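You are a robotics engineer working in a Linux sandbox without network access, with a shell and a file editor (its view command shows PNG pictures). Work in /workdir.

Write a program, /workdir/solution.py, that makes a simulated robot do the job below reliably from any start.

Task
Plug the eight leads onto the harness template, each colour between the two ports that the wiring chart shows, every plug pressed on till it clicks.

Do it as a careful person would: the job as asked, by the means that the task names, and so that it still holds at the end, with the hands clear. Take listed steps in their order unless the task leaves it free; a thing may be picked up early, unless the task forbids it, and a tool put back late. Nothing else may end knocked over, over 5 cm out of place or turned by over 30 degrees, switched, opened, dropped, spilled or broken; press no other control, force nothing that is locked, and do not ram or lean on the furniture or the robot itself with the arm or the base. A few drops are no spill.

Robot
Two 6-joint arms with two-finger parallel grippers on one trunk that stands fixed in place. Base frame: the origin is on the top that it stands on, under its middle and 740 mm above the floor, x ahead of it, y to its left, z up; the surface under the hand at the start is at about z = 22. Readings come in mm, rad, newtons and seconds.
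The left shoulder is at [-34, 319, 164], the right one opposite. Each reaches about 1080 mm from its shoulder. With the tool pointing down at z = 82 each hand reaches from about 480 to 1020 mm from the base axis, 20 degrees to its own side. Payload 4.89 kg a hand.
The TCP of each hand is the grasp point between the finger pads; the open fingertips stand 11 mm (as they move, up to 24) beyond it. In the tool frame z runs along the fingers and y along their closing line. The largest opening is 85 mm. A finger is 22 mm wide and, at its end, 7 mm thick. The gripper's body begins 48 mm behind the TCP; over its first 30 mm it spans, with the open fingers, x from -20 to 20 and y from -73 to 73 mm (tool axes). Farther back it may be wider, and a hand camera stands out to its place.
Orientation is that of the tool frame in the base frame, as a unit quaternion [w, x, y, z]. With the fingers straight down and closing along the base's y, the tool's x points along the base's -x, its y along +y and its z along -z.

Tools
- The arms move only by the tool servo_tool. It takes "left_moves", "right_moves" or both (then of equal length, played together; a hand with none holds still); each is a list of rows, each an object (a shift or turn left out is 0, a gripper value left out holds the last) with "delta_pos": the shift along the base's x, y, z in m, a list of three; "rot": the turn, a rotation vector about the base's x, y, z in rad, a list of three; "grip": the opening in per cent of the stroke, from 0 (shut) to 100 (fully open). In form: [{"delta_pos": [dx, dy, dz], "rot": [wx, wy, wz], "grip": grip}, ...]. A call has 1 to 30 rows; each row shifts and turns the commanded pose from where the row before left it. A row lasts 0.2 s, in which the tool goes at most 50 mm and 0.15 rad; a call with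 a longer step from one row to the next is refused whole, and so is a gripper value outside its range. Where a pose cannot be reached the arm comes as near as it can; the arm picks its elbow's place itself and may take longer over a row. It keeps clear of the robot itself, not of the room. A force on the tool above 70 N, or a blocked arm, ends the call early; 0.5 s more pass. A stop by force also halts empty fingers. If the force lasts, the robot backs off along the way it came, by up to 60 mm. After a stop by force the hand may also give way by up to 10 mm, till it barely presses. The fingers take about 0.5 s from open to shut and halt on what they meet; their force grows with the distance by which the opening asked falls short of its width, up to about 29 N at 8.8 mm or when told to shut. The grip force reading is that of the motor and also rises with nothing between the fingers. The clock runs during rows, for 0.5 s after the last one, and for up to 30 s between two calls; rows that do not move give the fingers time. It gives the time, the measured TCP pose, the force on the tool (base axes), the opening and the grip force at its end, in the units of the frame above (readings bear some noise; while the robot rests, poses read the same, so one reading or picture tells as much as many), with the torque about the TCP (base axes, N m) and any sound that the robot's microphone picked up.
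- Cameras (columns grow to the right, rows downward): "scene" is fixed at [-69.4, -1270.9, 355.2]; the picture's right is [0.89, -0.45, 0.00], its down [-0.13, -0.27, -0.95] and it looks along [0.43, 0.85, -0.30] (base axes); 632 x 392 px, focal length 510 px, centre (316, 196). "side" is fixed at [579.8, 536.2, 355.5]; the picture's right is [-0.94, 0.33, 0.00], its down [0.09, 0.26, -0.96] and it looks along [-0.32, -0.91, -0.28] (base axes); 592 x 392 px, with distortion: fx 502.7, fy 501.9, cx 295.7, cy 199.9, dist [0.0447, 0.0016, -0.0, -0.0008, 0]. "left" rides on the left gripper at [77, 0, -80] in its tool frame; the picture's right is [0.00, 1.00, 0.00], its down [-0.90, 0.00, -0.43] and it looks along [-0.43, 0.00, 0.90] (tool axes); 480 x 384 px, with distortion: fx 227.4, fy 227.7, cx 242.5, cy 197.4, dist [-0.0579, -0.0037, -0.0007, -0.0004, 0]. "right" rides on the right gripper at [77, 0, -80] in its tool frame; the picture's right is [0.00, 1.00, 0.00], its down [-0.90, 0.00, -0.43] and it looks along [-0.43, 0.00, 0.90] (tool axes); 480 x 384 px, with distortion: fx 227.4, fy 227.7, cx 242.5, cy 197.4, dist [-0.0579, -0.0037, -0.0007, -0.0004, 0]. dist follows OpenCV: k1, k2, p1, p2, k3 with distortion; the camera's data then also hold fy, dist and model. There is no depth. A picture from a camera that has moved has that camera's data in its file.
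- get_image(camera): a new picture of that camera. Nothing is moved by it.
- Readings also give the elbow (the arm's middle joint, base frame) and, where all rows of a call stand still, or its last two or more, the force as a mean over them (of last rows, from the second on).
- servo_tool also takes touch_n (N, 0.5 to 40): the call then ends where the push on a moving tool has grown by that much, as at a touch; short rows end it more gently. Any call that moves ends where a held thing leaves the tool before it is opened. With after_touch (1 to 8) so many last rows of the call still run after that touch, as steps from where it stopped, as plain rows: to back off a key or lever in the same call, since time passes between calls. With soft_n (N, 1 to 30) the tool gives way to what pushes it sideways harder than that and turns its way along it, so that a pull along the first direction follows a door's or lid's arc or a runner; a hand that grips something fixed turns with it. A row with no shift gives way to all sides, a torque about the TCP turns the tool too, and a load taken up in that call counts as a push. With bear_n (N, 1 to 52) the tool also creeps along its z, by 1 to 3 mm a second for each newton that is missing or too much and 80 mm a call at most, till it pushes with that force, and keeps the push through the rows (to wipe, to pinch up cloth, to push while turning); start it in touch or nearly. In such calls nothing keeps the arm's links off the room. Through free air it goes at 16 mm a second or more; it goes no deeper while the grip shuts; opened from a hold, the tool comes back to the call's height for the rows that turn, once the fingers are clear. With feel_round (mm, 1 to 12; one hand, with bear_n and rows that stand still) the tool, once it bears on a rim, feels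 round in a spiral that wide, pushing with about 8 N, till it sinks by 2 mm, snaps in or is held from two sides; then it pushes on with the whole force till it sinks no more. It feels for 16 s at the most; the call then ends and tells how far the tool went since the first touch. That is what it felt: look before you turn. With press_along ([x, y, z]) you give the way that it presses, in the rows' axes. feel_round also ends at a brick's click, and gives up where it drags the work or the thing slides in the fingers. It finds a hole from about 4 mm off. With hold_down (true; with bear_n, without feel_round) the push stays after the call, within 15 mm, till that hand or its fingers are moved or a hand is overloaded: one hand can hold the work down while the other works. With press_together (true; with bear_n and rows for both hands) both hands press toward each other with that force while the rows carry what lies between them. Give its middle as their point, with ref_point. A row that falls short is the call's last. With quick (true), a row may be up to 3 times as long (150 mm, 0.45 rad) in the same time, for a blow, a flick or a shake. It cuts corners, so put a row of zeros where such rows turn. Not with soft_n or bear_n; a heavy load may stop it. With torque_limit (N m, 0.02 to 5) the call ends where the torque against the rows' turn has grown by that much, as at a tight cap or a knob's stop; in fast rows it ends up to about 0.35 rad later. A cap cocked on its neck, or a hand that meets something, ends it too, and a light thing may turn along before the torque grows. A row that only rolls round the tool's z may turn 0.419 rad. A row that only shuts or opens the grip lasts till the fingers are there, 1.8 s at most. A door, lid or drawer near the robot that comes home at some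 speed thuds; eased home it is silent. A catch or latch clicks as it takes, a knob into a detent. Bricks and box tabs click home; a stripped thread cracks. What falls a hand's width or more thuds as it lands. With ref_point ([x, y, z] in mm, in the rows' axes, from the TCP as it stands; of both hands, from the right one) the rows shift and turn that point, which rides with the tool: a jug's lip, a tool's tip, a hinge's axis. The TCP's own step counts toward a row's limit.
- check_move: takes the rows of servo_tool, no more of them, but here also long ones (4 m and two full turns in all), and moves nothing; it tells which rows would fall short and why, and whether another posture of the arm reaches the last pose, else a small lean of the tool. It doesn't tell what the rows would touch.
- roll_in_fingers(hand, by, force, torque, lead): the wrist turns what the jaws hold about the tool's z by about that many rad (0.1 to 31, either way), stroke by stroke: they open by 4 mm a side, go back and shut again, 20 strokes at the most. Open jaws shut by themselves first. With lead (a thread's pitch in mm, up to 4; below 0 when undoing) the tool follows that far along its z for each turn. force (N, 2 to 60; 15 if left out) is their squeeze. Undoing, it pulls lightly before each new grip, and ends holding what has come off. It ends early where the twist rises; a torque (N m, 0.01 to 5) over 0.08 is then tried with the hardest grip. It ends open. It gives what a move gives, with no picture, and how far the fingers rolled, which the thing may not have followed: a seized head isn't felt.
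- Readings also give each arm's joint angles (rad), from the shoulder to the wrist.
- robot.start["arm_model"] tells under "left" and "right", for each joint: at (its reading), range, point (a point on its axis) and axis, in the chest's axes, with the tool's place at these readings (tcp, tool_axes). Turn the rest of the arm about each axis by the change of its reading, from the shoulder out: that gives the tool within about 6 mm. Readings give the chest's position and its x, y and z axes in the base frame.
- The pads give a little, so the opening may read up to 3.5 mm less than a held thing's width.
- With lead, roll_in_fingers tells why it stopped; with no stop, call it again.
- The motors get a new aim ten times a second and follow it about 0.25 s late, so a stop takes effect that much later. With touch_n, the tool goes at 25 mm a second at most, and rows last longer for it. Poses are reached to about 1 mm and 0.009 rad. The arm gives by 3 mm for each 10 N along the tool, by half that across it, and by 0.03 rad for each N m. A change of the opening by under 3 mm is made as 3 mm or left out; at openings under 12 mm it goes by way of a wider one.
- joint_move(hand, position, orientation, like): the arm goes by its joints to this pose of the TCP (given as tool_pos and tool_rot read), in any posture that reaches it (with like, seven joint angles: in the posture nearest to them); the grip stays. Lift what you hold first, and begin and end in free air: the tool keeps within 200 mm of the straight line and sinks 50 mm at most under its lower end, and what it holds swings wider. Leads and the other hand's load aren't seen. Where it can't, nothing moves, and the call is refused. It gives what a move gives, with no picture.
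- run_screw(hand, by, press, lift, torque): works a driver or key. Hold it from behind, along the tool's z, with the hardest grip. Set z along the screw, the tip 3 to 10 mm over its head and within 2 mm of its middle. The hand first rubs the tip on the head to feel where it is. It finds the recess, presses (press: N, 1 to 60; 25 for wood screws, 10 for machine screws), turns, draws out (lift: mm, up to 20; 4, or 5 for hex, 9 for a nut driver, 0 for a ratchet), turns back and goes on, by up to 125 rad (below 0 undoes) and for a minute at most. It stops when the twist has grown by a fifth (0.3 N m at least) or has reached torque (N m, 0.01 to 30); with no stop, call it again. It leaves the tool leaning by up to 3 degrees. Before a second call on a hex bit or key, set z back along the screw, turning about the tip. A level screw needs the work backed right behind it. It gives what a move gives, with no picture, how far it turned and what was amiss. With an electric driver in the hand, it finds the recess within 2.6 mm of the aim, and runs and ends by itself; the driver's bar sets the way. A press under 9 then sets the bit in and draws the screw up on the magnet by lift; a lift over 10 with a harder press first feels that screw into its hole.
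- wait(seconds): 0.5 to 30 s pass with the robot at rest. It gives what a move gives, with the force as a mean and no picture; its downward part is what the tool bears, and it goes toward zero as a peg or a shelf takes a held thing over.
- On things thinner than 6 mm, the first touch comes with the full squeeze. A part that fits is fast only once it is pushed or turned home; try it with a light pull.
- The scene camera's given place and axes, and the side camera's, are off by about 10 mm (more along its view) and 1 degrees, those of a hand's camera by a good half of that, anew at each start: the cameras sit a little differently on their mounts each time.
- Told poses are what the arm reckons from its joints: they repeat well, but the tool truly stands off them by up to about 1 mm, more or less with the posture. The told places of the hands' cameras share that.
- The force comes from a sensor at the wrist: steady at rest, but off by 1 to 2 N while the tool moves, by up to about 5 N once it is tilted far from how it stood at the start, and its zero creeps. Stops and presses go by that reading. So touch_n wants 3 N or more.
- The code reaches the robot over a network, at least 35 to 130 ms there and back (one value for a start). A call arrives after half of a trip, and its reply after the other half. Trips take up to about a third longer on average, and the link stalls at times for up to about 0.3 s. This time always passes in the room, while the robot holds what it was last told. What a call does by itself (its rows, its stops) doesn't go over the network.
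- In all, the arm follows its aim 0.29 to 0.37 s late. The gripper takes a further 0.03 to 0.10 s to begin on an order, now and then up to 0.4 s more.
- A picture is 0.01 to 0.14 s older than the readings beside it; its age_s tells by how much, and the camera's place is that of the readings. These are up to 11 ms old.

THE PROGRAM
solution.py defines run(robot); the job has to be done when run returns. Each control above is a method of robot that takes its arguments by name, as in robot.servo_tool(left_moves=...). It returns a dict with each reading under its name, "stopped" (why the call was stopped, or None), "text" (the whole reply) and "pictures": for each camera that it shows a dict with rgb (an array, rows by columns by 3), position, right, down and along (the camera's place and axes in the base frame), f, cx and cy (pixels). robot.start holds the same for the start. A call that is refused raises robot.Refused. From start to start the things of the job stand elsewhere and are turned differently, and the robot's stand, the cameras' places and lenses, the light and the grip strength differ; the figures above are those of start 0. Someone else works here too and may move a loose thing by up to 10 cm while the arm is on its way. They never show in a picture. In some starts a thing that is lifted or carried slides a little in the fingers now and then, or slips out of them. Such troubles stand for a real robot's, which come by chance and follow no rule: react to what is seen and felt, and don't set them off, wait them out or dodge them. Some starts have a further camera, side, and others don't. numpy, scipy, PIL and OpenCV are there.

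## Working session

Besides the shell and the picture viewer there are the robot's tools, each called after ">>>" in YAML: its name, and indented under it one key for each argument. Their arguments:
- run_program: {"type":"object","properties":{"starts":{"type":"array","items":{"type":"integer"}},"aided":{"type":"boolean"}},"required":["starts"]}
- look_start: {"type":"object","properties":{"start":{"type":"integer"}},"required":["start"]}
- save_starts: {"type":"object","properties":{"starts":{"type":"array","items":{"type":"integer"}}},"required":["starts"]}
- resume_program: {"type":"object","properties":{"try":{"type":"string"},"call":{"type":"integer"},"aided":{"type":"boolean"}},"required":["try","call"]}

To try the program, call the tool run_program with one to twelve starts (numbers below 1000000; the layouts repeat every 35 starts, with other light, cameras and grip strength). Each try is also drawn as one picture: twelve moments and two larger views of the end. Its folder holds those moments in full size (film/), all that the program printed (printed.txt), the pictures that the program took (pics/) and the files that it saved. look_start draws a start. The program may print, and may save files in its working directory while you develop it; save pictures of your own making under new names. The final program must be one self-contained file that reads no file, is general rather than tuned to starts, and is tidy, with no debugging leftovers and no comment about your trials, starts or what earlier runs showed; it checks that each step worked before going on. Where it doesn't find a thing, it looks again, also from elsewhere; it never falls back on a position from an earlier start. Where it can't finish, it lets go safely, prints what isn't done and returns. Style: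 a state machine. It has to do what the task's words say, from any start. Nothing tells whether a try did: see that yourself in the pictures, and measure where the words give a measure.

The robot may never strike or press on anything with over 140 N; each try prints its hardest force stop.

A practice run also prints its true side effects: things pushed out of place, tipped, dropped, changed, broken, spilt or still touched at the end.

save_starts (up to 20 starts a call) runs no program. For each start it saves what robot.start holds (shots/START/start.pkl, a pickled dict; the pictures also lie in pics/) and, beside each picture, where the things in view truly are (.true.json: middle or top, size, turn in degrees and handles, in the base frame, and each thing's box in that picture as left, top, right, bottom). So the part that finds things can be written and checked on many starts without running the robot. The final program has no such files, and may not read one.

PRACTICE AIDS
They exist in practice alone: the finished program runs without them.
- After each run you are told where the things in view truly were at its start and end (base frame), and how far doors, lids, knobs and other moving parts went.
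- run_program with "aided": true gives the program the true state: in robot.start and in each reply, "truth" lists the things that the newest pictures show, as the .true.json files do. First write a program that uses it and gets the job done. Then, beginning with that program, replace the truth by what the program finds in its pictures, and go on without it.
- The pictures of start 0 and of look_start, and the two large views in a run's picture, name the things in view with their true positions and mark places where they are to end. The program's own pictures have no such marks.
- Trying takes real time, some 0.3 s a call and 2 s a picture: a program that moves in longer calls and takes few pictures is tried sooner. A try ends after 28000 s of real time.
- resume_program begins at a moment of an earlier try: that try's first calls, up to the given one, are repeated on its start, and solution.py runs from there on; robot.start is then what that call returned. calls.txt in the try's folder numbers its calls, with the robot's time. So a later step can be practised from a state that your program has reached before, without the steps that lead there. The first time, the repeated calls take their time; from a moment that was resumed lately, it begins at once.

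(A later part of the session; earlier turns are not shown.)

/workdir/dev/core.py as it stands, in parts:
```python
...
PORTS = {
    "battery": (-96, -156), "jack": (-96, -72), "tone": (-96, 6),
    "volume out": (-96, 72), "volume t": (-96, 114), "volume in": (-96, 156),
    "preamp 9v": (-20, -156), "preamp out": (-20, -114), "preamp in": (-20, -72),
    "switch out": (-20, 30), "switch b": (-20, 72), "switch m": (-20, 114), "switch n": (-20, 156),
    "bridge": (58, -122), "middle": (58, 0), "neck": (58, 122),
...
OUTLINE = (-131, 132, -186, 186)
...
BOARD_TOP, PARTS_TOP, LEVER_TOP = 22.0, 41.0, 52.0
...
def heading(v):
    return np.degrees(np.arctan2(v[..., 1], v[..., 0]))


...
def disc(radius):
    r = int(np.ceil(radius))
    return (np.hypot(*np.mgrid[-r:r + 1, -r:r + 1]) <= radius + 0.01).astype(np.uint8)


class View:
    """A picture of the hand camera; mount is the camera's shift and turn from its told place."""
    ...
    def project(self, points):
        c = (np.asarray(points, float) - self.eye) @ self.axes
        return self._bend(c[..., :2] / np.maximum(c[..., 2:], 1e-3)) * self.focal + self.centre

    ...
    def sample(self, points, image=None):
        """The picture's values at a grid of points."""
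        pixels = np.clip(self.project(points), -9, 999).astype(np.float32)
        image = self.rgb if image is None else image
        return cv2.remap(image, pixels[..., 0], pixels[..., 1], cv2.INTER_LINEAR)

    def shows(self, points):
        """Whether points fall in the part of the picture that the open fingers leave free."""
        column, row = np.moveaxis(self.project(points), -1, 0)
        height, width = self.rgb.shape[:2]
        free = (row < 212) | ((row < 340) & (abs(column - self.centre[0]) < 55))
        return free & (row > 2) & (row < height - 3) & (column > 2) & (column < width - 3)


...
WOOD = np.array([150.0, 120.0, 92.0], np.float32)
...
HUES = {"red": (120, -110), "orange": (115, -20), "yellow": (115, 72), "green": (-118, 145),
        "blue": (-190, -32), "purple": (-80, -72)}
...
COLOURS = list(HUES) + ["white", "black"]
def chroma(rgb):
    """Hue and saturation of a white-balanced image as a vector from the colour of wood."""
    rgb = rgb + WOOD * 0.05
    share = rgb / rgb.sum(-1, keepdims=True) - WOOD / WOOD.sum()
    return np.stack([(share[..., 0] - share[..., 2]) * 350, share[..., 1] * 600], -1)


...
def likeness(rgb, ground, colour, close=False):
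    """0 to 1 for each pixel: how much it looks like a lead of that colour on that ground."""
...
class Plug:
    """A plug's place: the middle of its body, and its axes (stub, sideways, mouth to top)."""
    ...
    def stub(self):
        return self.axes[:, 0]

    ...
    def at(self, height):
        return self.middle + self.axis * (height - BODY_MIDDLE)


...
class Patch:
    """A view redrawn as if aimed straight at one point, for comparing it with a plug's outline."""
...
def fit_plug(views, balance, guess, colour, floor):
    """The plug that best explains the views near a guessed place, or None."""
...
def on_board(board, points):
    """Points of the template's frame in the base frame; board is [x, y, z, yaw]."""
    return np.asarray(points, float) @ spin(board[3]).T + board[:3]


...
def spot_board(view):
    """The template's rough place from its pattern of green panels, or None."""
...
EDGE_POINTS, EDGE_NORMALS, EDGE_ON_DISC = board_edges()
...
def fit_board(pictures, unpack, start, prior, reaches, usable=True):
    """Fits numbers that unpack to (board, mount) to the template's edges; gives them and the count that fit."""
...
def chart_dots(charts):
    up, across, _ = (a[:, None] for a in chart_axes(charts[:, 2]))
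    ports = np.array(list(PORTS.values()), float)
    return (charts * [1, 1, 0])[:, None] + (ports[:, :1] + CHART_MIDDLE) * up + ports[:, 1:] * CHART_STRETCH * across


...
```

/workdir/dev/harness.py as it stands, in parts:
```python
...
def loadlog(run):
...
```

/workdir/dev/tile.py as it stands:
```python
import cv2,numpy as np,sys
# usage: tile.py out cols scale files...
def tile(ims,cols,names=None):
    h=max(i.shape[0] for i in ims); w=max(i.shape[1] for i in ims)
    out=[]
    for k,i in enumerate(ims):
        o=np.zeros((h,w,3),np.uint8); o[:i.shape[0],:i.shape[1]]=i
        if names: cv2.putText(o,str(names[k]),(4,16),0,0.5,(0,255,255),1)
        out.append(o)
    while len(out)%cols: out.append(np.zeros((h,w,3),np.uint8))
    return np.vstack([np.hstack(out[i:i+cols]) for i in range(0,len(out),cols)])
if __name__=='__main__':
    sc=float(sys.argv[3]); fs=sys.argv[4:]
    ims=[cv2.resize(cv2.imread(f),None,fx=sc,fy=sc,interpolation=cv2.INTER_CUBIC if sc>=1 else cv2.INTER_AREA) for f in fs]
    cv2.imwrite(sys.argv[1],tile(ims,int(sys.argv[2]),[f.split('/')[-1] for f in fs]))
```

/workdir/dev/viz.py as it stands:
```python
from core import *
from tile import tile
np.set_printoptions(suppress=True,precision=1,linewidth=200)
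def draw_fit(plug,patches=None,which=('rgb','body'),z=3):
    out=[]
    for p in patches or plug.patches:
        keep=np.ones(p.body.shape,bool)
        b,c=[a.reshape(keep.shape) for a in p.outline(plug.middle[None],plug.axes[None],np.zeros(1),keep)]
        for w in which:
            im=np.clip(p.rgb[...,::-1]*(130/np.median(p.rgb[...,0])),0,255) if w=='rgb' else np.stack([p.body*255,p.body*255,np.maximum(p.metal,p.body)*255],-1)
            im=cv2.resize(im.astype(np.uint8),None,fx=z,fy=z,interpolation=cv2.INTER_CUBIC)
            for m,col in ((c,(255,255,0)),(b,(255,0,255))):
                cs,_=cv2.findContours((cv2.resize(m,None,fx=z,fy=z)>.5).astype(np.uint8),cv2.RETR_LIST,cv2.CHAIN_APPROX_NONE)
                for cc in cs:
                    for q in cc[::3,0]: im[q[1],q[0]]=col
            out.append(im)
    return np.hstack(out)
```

View /workdir/dev/a.png

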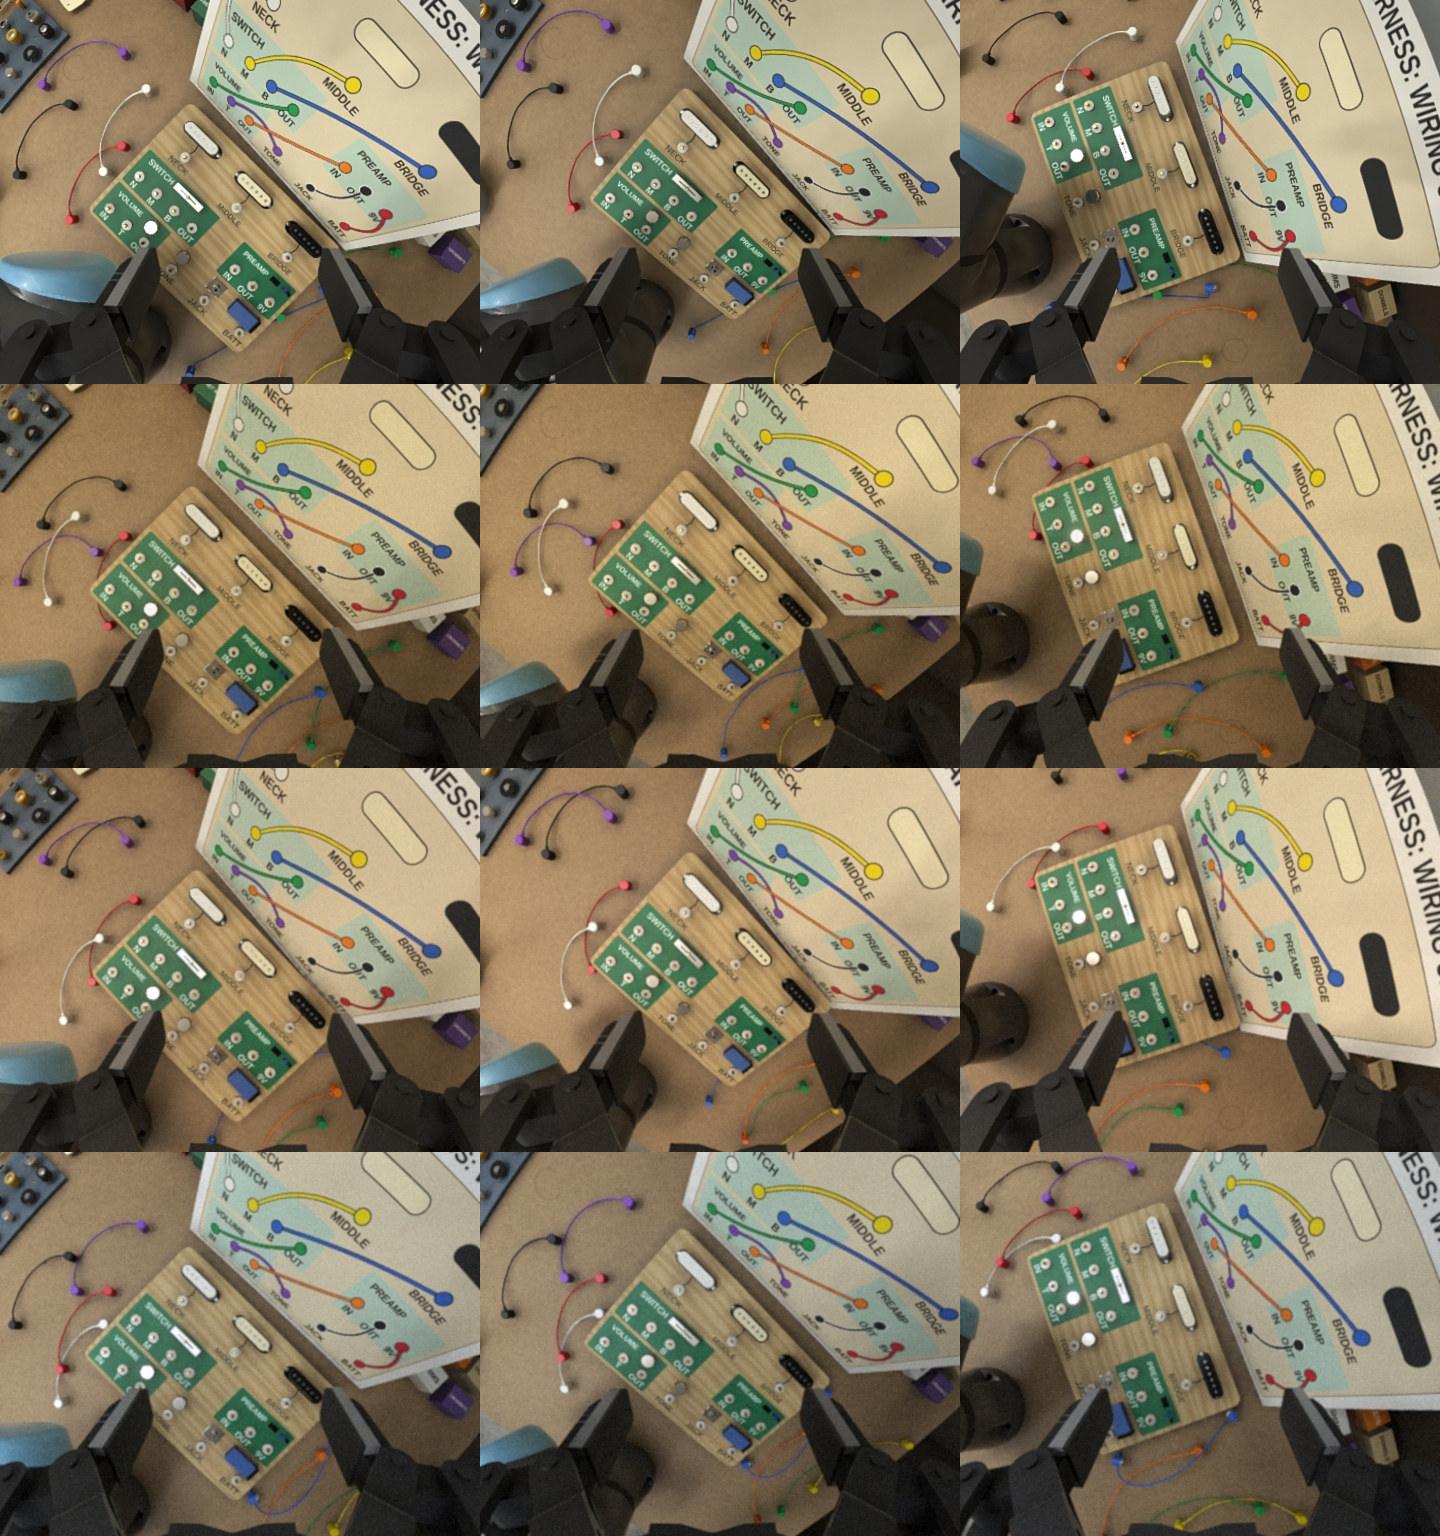

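```bash
cd /workdir/dev; cat > t5.py <<'E'
from core import *
from harness import loadlog
from tile import tile
np.set_printoptions(suppress=True,precision=2,linewidth=200)
ims=[]
for s in (4,3,6,12,0,16):
    L,P=loadlog(f'../runs/012_start{s}')
    cal=[e for e in L if e[0]=='cal'][0]; board,mount,balance=cal[2]
    ns=[n for n in P.order if n>cal[1]][:4 if s in (4,3,6,12) else 2]
    views=[View(P[n],mount) for n in ns]
    near = np.r_[on_board(board, [OUTLINE[1] + 40, 0, 0])[:2], board[3]]
    images = [cv2.GaussianBlur(v.rgb * balance, (0, 0), 1.0) for v in views]
    marks = []
    for rgb in images:
        ink = np.max([likeness(rgb, rgb, c) for c in HUES], 0).astype(np.float32)
        marks.append(cv2.GaussianBlur(cv2.morphologyEx(ink, cv2.MORPH_OPEN, disc(3.5)), (0, 0), 2.5))
    chart = np.array(near, float)
    for step, count in ((np.array([5, 5, 2.0]), 16), (np.array([1, 1, 0.4]), 6)):
        charts = chart + np.mgrid[(slice(-count, count + 1),) * 3].reshape(3, -1).T * step
        dots = chart_dots(charts).reshape(-1, len(PORTS) * (2 * count + 1), 3)
        score = sum(v.sample(dots, mark) * v.shows(dots) for v, mark in zip(views, marks))
        chart = charts[score.reshape(len(charts), -1).sum(1).argmax()]
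    dots = chart_dots(chart[None])
    seen = np.array([v.shows(dots)[0] for v in views])
    tones = np.array([v.sample(dots, rgb)[0] for v, rgb in zip(views, images)])
    tones = (tones * seen[..., None]).sum(0) / np.maximum(seen.sum(0)[:, None],1)
    paper = np.tile(np.percentile(tones.max(1), 75) * WOOD / WOOD[0], (len(tones), 1))
    fits = np.array([likeness(tones, paper, c) for c in COLOURS for _ in range(2)])
    slots, ports = linear_sum_assignment(-fits)
    print(s,chart,seen.sum(0),fits[slots,ports],tones[[12,15]],chroma(tones[[12,15]]),paper[0])
    for v in views[-2:]:
        im=v.rgb[:,:,::-1].copy()
        for p in v.project(dots[0]): cv2.circle(im,tuple(int(round(a)) for a in p),2,(255,0,255),-1)
        ims.append(im)
cv2.imwrite('a.png',tile(ims,3))
E
python t5.py
```

```text
4 [ 467.39 -373.77   -3.14] [2 4 4 4 4 3 1 4 4 4 4 4 4 3 4 0] [1.   1.   1.   1.   1.   1.   1.   1.   1.   1.   1.   1.   0.89 0.   1.   1.  ] [[252.3  249.76 239.46]
 [  0.     0.     0.  ]] [[-48.82   3.12]
 [  0.     0.  ]] [253.04 202.44 155.2 ]
3 [ 533.9  -383.78   -1.13] [0 4 4 4 4 4 2 4 4 4 4 4 4 4 4 1] [1.   0.   1.   1.   1.   1.   1.   1.   1.   1.   1.   1.   1.   0.92 1.   1.  ] [[265.16 259.18 252.78]
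 [273.34 269.07 262.04]] [[-49.35   1.19]
 [-50.03   1.75]] [263.86 211.09 161.84]
6 [ 514.18 -372.63   -4.08] [1 3 4 4 4 4 0 3 4 4 4 4 4 4 4 2] [1.   0.   1.   1.   1.   1.   1.   1.   1.   1.   1.   1.   0.92 0.87 1.   1.  ] [[260.26 256.15 245.5 ]
 [256.75 251.71 241.1 ]] [[-48.15   2.76]
 [-47.62   2.53]] [256.33 205.06 157.22]
12 [ 531.46 -372.44    0.87] [1 4 4 4 4 4 3 4 4 4 4 4 4 4 4 1] [1.   0.81 1.   1.   1.   1.   1.   1.   1.   1.   1.   1.   1.   1.   1.   1.  ] [[275.61 273.24 260.07]
 [277.64 276.81 263.59]] [[-48.27   3.69]
 [-48.98   4.05]] [264.27 211.42 162.09]
0 [ 532.82 -379.21    0.47] [1 2 2 2 2 2 2 2 2 2 2 2 2 2 2 0] [1.   0.94 1.   1.   1.   1.   1.   1.   1.   1.   1.   1.   1.   0.   1.   1.  ] [[276.64 273.57 265.82]
 [  0.     0.     0.  ]] [[-50.32   2.21]
 [  0.     0.  ]] [263.88 211.1  161.84]
16 [ 545.42 -394.34   -0.43] [2 2 2 2 2 2 2 2 2 2 2 2 2 2 2 0] [1.   0.8  1.   1.   0.95 1.   1.   1.   1.   1.   1.   1.   1.   0.   1.   1.  ] [[234.25 233.34 243.98]
 [  0.     0.     0.  ]] [[-59.35  -2.09]
 [  0.     0.  ]] [231.58 185.26 142.04]
```

View /workdir/dev/a.png

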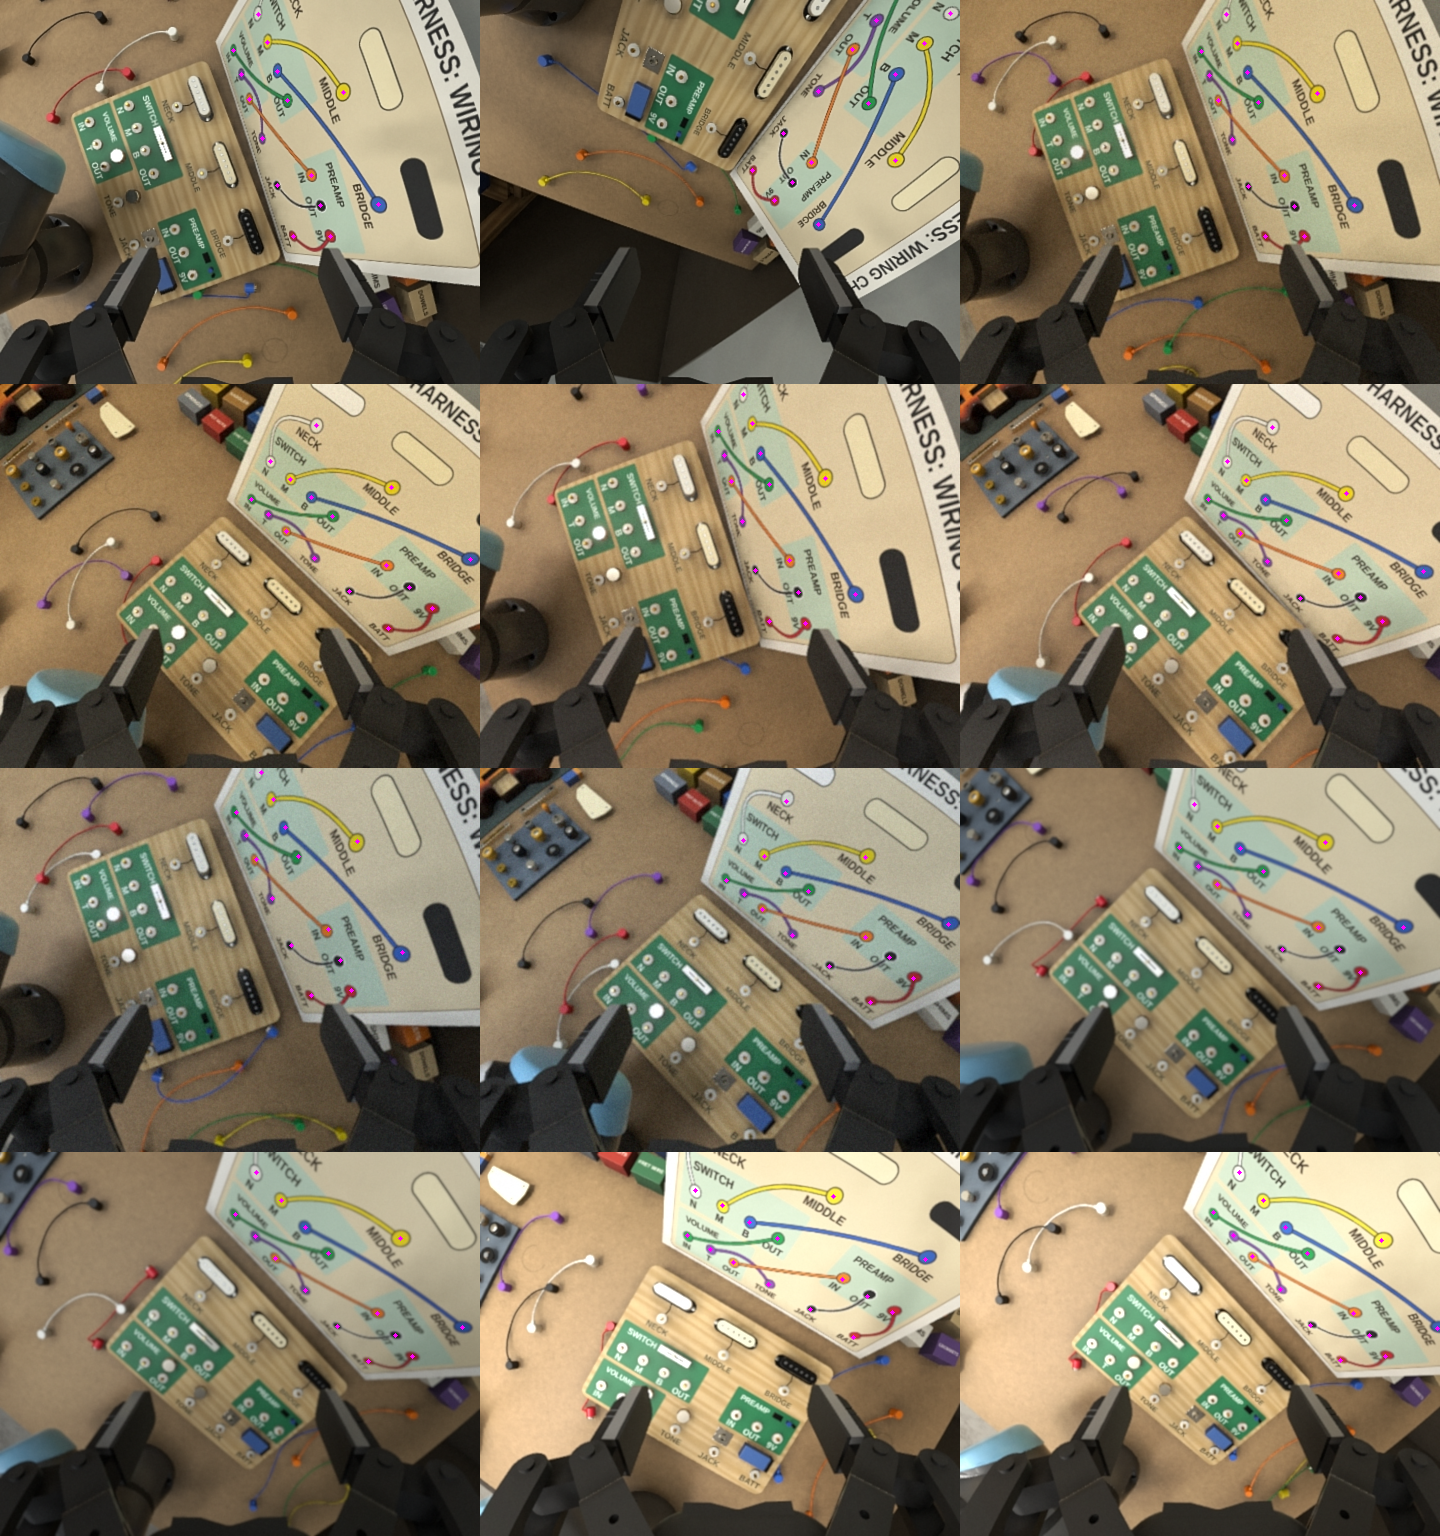

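```bash
cd /workdir/dev; cat > t6.py <<'E'
from viz import *
from harness import loadlog
import sys
s=int(sys.argv[1])
L,P=loadlog(f'../runs/012_start{s}')
board,mount,balance=[e for e in L if e[0]=='cal'][0][2]
rows=[];names=[]
for e in L:
    if e[0]!='exam': continue
    c,p,ns=e[2]
    views=[View(P[n],mount) for n in ns]
    f=fit_plug(views,balance,p,c,0.0)
    tr=[t for n in ns for t in P[n]['truth'] if t['name']==c+' plug']
    if f is None:
        print(c,p,'none'); 
        pa=[Patch(v,balance,p,c) for v in views]; rows.append(draw_fit(Plug(p,np.eye(3)),pa,('rgb',),2)); names.append(c+' none'); continue
    t=min(tr,key=lambda t:np.linalg.norm(np.array(t['centre'] if 'centre' in t else t['middle'])-f.middle)) if tr else None
    cs=sorted((round(r[0]),round(r[1].tilt)) for r in f.results)
    print(c,f.middle,'tilt %.0f stub %.0f/%.0f match %.2f'%(f.tilt,heading(f.stub),np.degrees(np.arcsin(f.stub[2])),f.match),cs[:4],t and (np.array(t.get('centre',t.get('middle')))-(f.at(10)+3*f.stub),{k:v for k,v in t.items() if k in('yaw','tilt','turn')}))
    rows.append(draw_fit(f,None,('rgb',),2)); names.append('%s %.0f m%.2f'%(c,f.tilt,f.match))
cv2.imwrite('a.png',tile(rows,4,names))
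E
python t6.py 0
```

```text
orange [ 562.4 -719.    11.4] tilt 2 stub 124/2 match 0.96 [(71, 2), (305, 86), (330, 75), (330, 83)] None
blue [ 424.8 -640.6    8.4] tilt 97 stub 34/-16 match 0.75 [(394, 97), (545, 96), (564, 97), (567, 100)] (array([-0.1, -2.7, -0.8]), {'yaw': 32.0, 'tilt': 91})
green [ 412.6 -703.9   12.3] tilt 3 stub 157/3 match 0.95 [(68, 3), (187, 94), (248, 86), (287, 80)] (array([ 0.2, -2.3, -0.4]), {'yaw': 156.0, 'tilt': 0})
yellow [ 363.8 -771.1    8.3] tilt 95 stub -142/5 match 0.92 [(113, 95), (125, 97), (205, 98), (241, 95)] (array([-0.7, -1.5, -0.7]), {'yaw': -143.0, 'tilt': 90})
orange [ 323.2 -628.4   11.1] tilt 1 stub 18/1 match 0.95 [(78, 1), (298, 90), (353, 75), (356, 89)] None
black [ 329.9 -567.5   14.1] tilt 174 stub -156/6 match 0.05 [(1132, 174), (1444, 91), (1453, 89), (1455, 88)] None
blue [ 175.1 -651.4   12.1] tilt 3 stub 39/-0 match 0.84 [(238, 3), (366, 76), (454, 89), (479, 86)] (array([-0.3, -2.5, -0.1]), {'yaw': 41.0, 'tilt': 0})
green [ 175.8 -754.    12. ] tilt 2 stub 47/1 match 0.95 [(72, 2), (216, 92), (272, 92), (278, 116)] (array([-0.9, -2.3, -0.1]), {'yaw': 48.0, 'tilt': 0})
yellow [ 167.1 -780.1   11. ] tilt 3 stub 45/2 match 0.88 [(171, 3), (331, 86), (365, 96), (424, 75)] (array([-0.2, -2.1,  0.9]), {'yaw': 44.0, 'tilt': 0})
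red [ 231.9 -182.4    8.6] tilt 96 stub 97/42 match 0.83 [(241, 96), (388, 97), (415, 10), (415, 89)] None
white [ 314.9 -176.4   14.1] tilt 15 stub 97/12 match 0.70 [(396, 15), (412, 99), (417, 150), (431, 86)] (array([ 0.8, -2.9, -2.8]), {'yaw': 96.0, 'tilt': 0})
red [ 397.3 -174.7    9. ] tilt 96 stub 177/25 match 0.84 [(209, 96), (328, 96), (328, 96), (386, 23)] None
black [413.8 -35.9  10.6] tilt 3 stub 127/-2 match 0.94 [(81, 3), (245, 86), (248, 92), (257, 89)] None
purple [409.3   8.5  12.3] tilt 3 stub 107/3 match 0.91 [(126, 3), (290, 92), (316, 91), (316, 91)] (array([ 0.7, -2.4, -0.4]), {'yaw': 107.0, 'tilt': 0})
blue [406.3  10.2  11. ] none
white [405.6  10.3  11. ] none
white [481.5 116.3  12.1] tilt 138 stub -53/22 match 0.56 [(665, 138), (667, 145), (763, 147), (775, 146)] (array([-168.7, -291.3,   -4.7]), {'yaw': 96.0, 'tilt': 0})
white [509.3 111.7  11. ] tilt 128 stub -145/20 match 0.64 [(631, 128), (631, 135), (812, 124), (846, 114)] (array([-191.5, -287.5,   -3.2]), {'yaw': 96.0, 'tilt': 0})
white [506.9 204.9  11. ] none
black [243.9  83.3  11. ] none
purple [248.3  37.9  12.3] tilt 4 stub 51/2 match 0.89 [(165, 4), (328, 82), (362, 85), (366, 78)] (array([-0.1, -2.3, -0.4]), {'yaw': 53.0, 'tilt': 0})
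black [250.4 -40.9  10.3] tilt 6 stub 60/4 match 0.94 [(82, 6), (234, 83), (244, 81), (249, 90)] None
blue [243.8  40.2  11. ] none
white [172.7 -96.6  14.8] tilt 13 stub 14/-4 match 0.75 [(311, 13), (333, 111), (365, 87), (370, 104)] (array([ 0.6, -2.5, -2.7]), {'yaw': 16.0, 'tilt': 0})
```

View /workdir/dev/a.png

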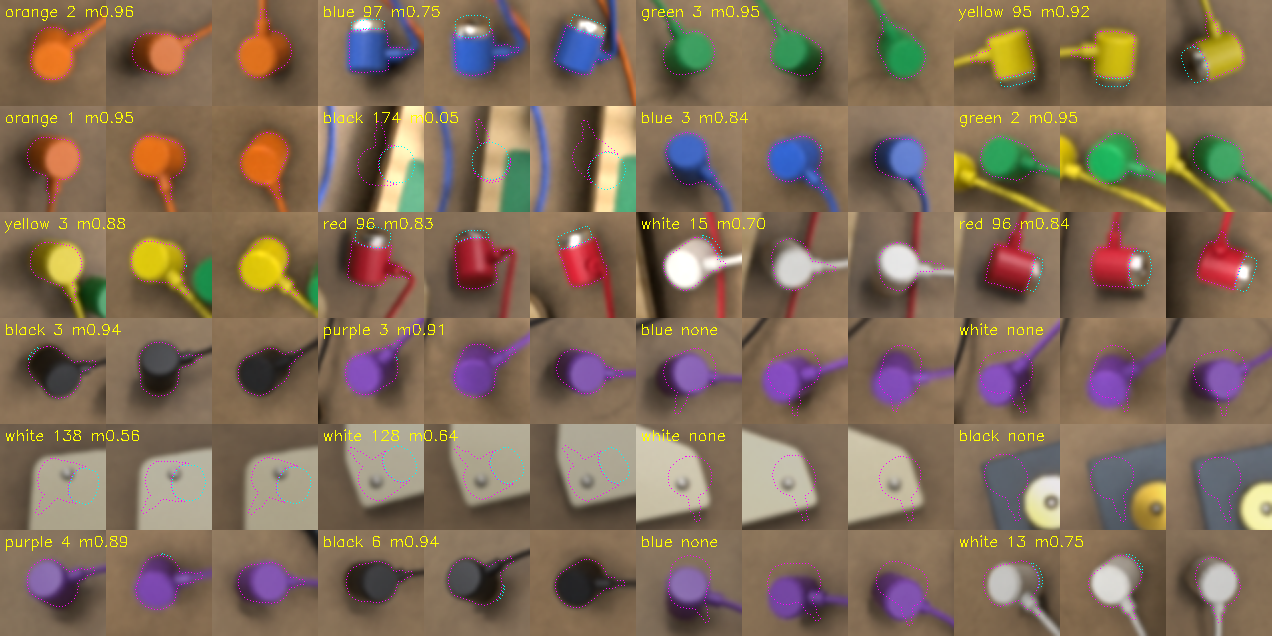

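```bash
cd /workdir/dev; cat > t7.py <<'E'
from viz import *
from harness import loadlog
rows=[];names=[]
for s in (0,12,16):
  L,P=loadlog(f'../runs/012_start{s}')
  board,mount,balance=[e for e in L if e[0]=='cal'][0][2]
  for e in L:
    if e[0]!='exam': continue
    c,p,ns=e[2]
    if c!='white': continue
    views=[View(P[n],mount) for n in ns]
    tr=[t for n in ns for t in P[n]['truth'] if t['name']==c+' plug']
    if not tr: continue
    t=min(tr,key=lambda t:np.linalg.norm(np.array(t.get('centre',t.get('middle')))-p))
    if np.linalg.norm(np.array(t.get('centre',t.get('middle')))-p)>20: continue
    f=fit_plug(views,balance,p,c,0.0)
    print(s,t,f and (f.middle,f.tilt,f.match))
    if f is None: pa=[Patch(v,balance,p,c) for v in views]; rows.append(draw_fit(Plug(p,np.eye(3)),pa,z=4))
    else: rows.append(draw_fit(f,None,z=4))
cv2.imwrite('a.png',tile(rows,1))
E
python t7.py | cut -c1-330
```

```text
0 {'name': 'white plug', 'centre': [315.0, -176.0, 10.0], 'size': [22.0, 16.0, 20.0], 'yaw': 96.0, 'tilt': 0, 'foot_top_z': [0.0, 20.0]} (array([ 314.9, -176.4,   14.1]), np.float64(14.589677163175054), np.float64(0.7006195128257291))
0 {'name': 'white plug', 'centre': [176.0, -98.0, 10.0], 'size': [22.0, 16.0, 20.0], 'yaw': 16.0, 'tilt': 0, 'foot_top_z': [0.0, 20.0]} (array([172.7, -96.6,  14.8]), np.float64(12.555962752974475), np.float64(0.7545980725672199))
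12 {'name': 'white plug', 'centre': [301.0, -188.0, 10.0], 'size': [22.0, 16.0, 20.0], 'yaw': 143.0, 'tilt': 0, 'foot_top_z': [0.0, 20.0]} (array([ 297.1, -190.4,   11.7]), np.float64(5.19169914048216), np.float64(0.6815410328252929))
12 {'name': 'white plug', 'centre': [145.0, -223.0, 10.0], 'size': [22.0, 16.0, 20.0], 'yaw': 63.0, 'tilt': 0, 'foot_top_z': [0.0, 20.0]} (array([ 153.4, -225.9,   14.3]), np.float64(105.90074620836526), np.float64(0.698413064311267))
16 {'name': 'white plug', 'centre': [296.0, -59.0, 10.0], 'size': [22.0, 16.0, 20.0], 'yaw': 38.0, 'tilt': 0, 'foot_top_z': [0.0, 20.0]} (array([293.2, -59.3,  16.3]), np.float64(26.671922353872343), np.float64(0.7251196004649604))
16 {'name': 'white plug', 'centre': [453.0, -93.0, 10.0], 'size': [22.0, 16.0, 20.0], 'yaw': 118.0, 'tilt': 0, 'foot_top_z': [0.0, 20.0]} (array([453.2, -94.4,  14.2]), np.float64(10.954664201682093), np.float64(0.7704564483629991))
```

View /workdir/dev/a.png

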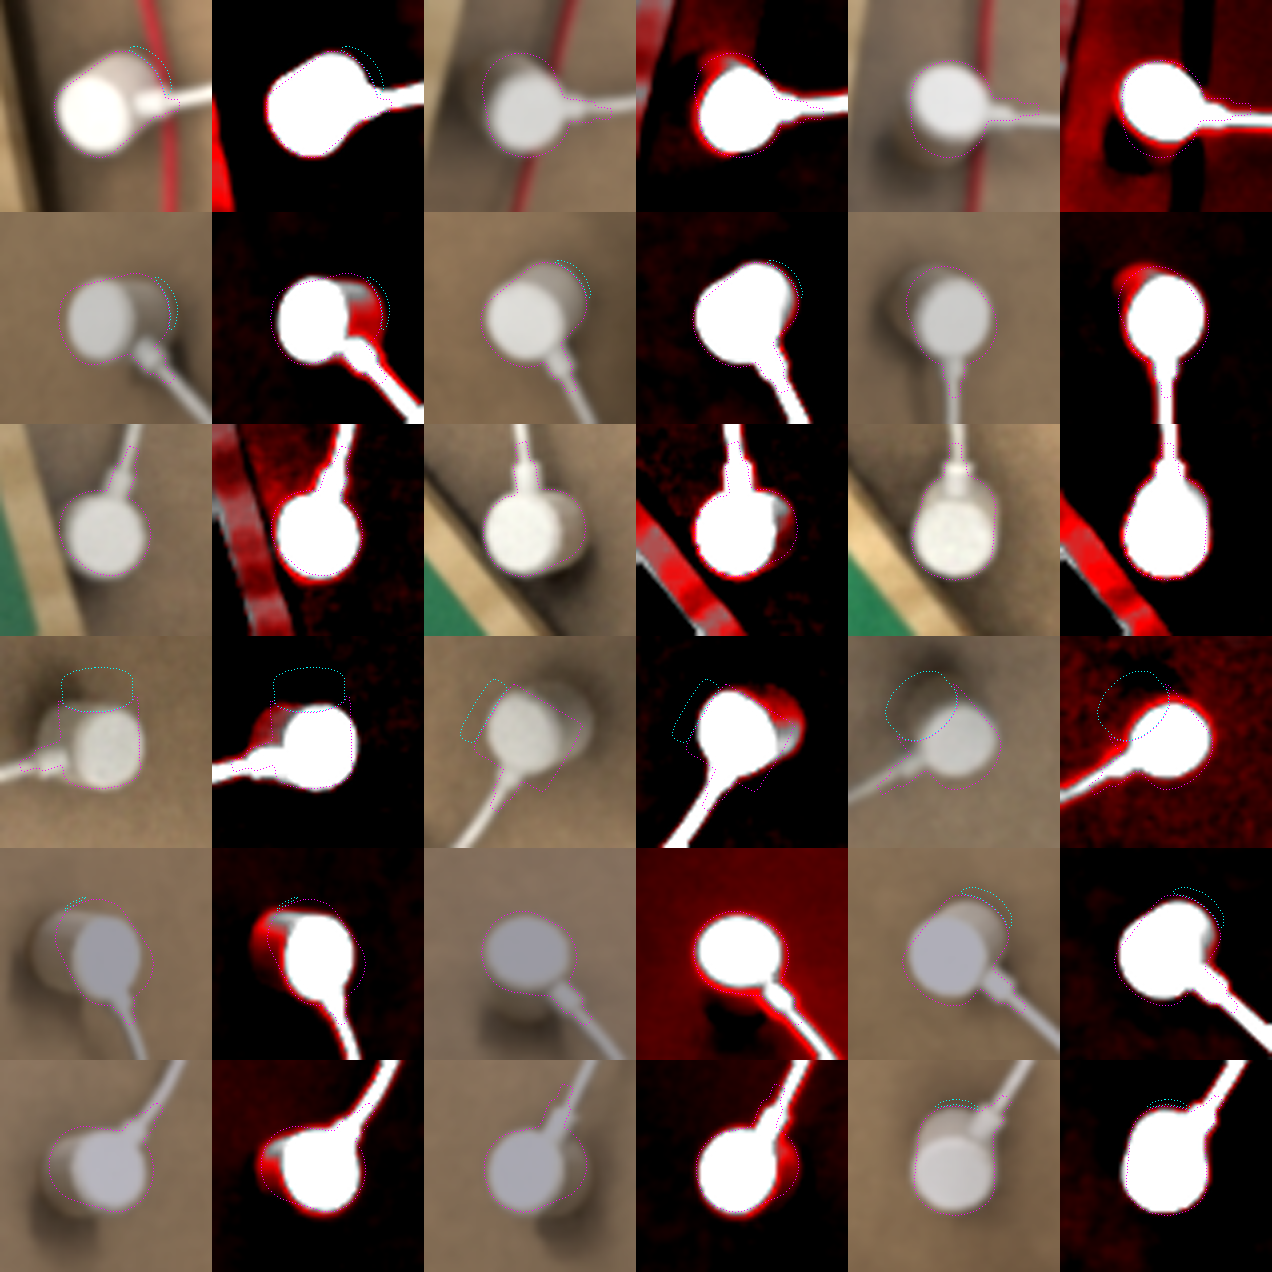

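```bash
cd /workdir/dev; cat > t8.py <<'E'
from viz import *
from harness import loadlog
import time
np.set_printoptions(precision=2)
ims=[]
for s in (12,0,16,3,4,6):
  L,P=loadlog(f'../runs/012_start{s}')
  cal=[e for e in L if e[0]=='cal'][0]
  ns=[n for n in P.order if n<=cal[1]]
  rough=spot_board(View(P[ns[0]]))
  tb=[t for n in ns for t in P[n]['truth'] if 'template' in t['name'] or 'board' in t['name']][:1]
  pics=[P[n] for n in ns[1:]]
  print(s,rough,[(t['centre'],t['yaw']) for t in tb])
  for name,pp in (('low',pics),('all',[P[n] for n in ns])):
    t0=time.time()
    x,count=fit_board(pp, lambda x: (x[:4], x[4:]), np.r_[rough, np.zeros(6)], lambda x: np.r_[x[4:7] / 20, (x[2] - BOARD_TOP) * 0.5], (12, 9, 7, 5, 3, 2, 1.5))
    tot=sum(View(p,x[4:]).shows(on_board(x[:4],EDGE_POINTS)).sum() for p in pp)
    print('  ',name,x[:7],np.degrees(x[7:]),count,tot,round(count/tot,2),round(time.time()-t0,1))
    if s==12 and name=='low':
      for p in [P[n] for n in ns]:
        v=View(p,x[4:]); im=v.rgb[:,:,::-1].copy()
        for q in v.project(on_board(x[:4],EDGE_POINTS)):
            if 0<=q[0]<479 and 0<=q[1]<383: im[int(round(q[1])),int(round(q[0]))]=(255,0,255)
        ims.append(im)
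cv2.imwrite('a.png',tile(ims,3))
E
python t8.py | cut -c1-330
```

```text
12 [ 364. -392.   22.   -1.] []
   low [ 365.46 -390.45   22.73   -0.33   -2.95    1.07    2.92] [0.63 0.2  0.41] 493 1847 0.27 0.4
   all [ 366.83 -389.45   23.51    0.13   -3.34   -0.77    1.24] [-0.21  0.61  0.03] 783 2363 0.33 0.6
0 [ 364. -392.   22.   -1.] []
   low [ 370.82 -383.41   22.38    0.07    4.05    1.67   -1.25] [-0.29  0.21  0.08] 1013 1911 0.53 0.4
   all [ 370.83 -383.43   22.42    0.07    3.86    1.11   -1.44] [-0.44  0.26  0.08] 1278 2399 0.53 0.3
16 [ 364. -384.   22.    1.] []
   low [ 371.42 -384.24   22.4    -0.03   -3.96    2.54   -5.21] [-0.84  0.23  0.35] 1079 1944 0.56 0.3
   all [ 371.41 -384.22   22.36   -0.04   -3.8     2.51   -5.21] [-0.84  0.19  0.34] 1399 2432 0.58 0.4
3 [ 368. -388.   22.   -1.] []
   low [ 371.9  -384.79   22.3    -0.33    1.3    -2.76   -4.02] [-0.64  0.1   0.41] 986 1896 0.52 0.4
   all [ 371.91 -384.81   22.34   -0.33    1.11   -2.88   -4.1 ] [-0.67  0.14  0.42] 1306 2384 0.55 0.4
4 [ 320. -388.   22.   -1.] []
   low [ 319.39 -385.94   23.04    0.06    1.54   -3.11   -3.57] [-0.27  0.23 -0.13] 1039 1883 0.55 0.4
   all [ 319.38 -385.94   23.01    0.05    1.5    -3.36   -3.63] [-0.33  0.24 -0.13] 1365 2371 0.58 0.4
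6 [ 372. -380.   22.   -1.] []
   low [ 372.18 -385.4    22.78   -0.08   -1.49   -0.48   -0.45] [-0.26 -0.28 -0.61] 1010 1859 0.54 0.3
   all [ 372.18 -385.4    22.76   -0.08   -1.47   -0.85   -0.51] [-0.36 -0.29 -0.62] 1316 2348 0.56 0.4
```

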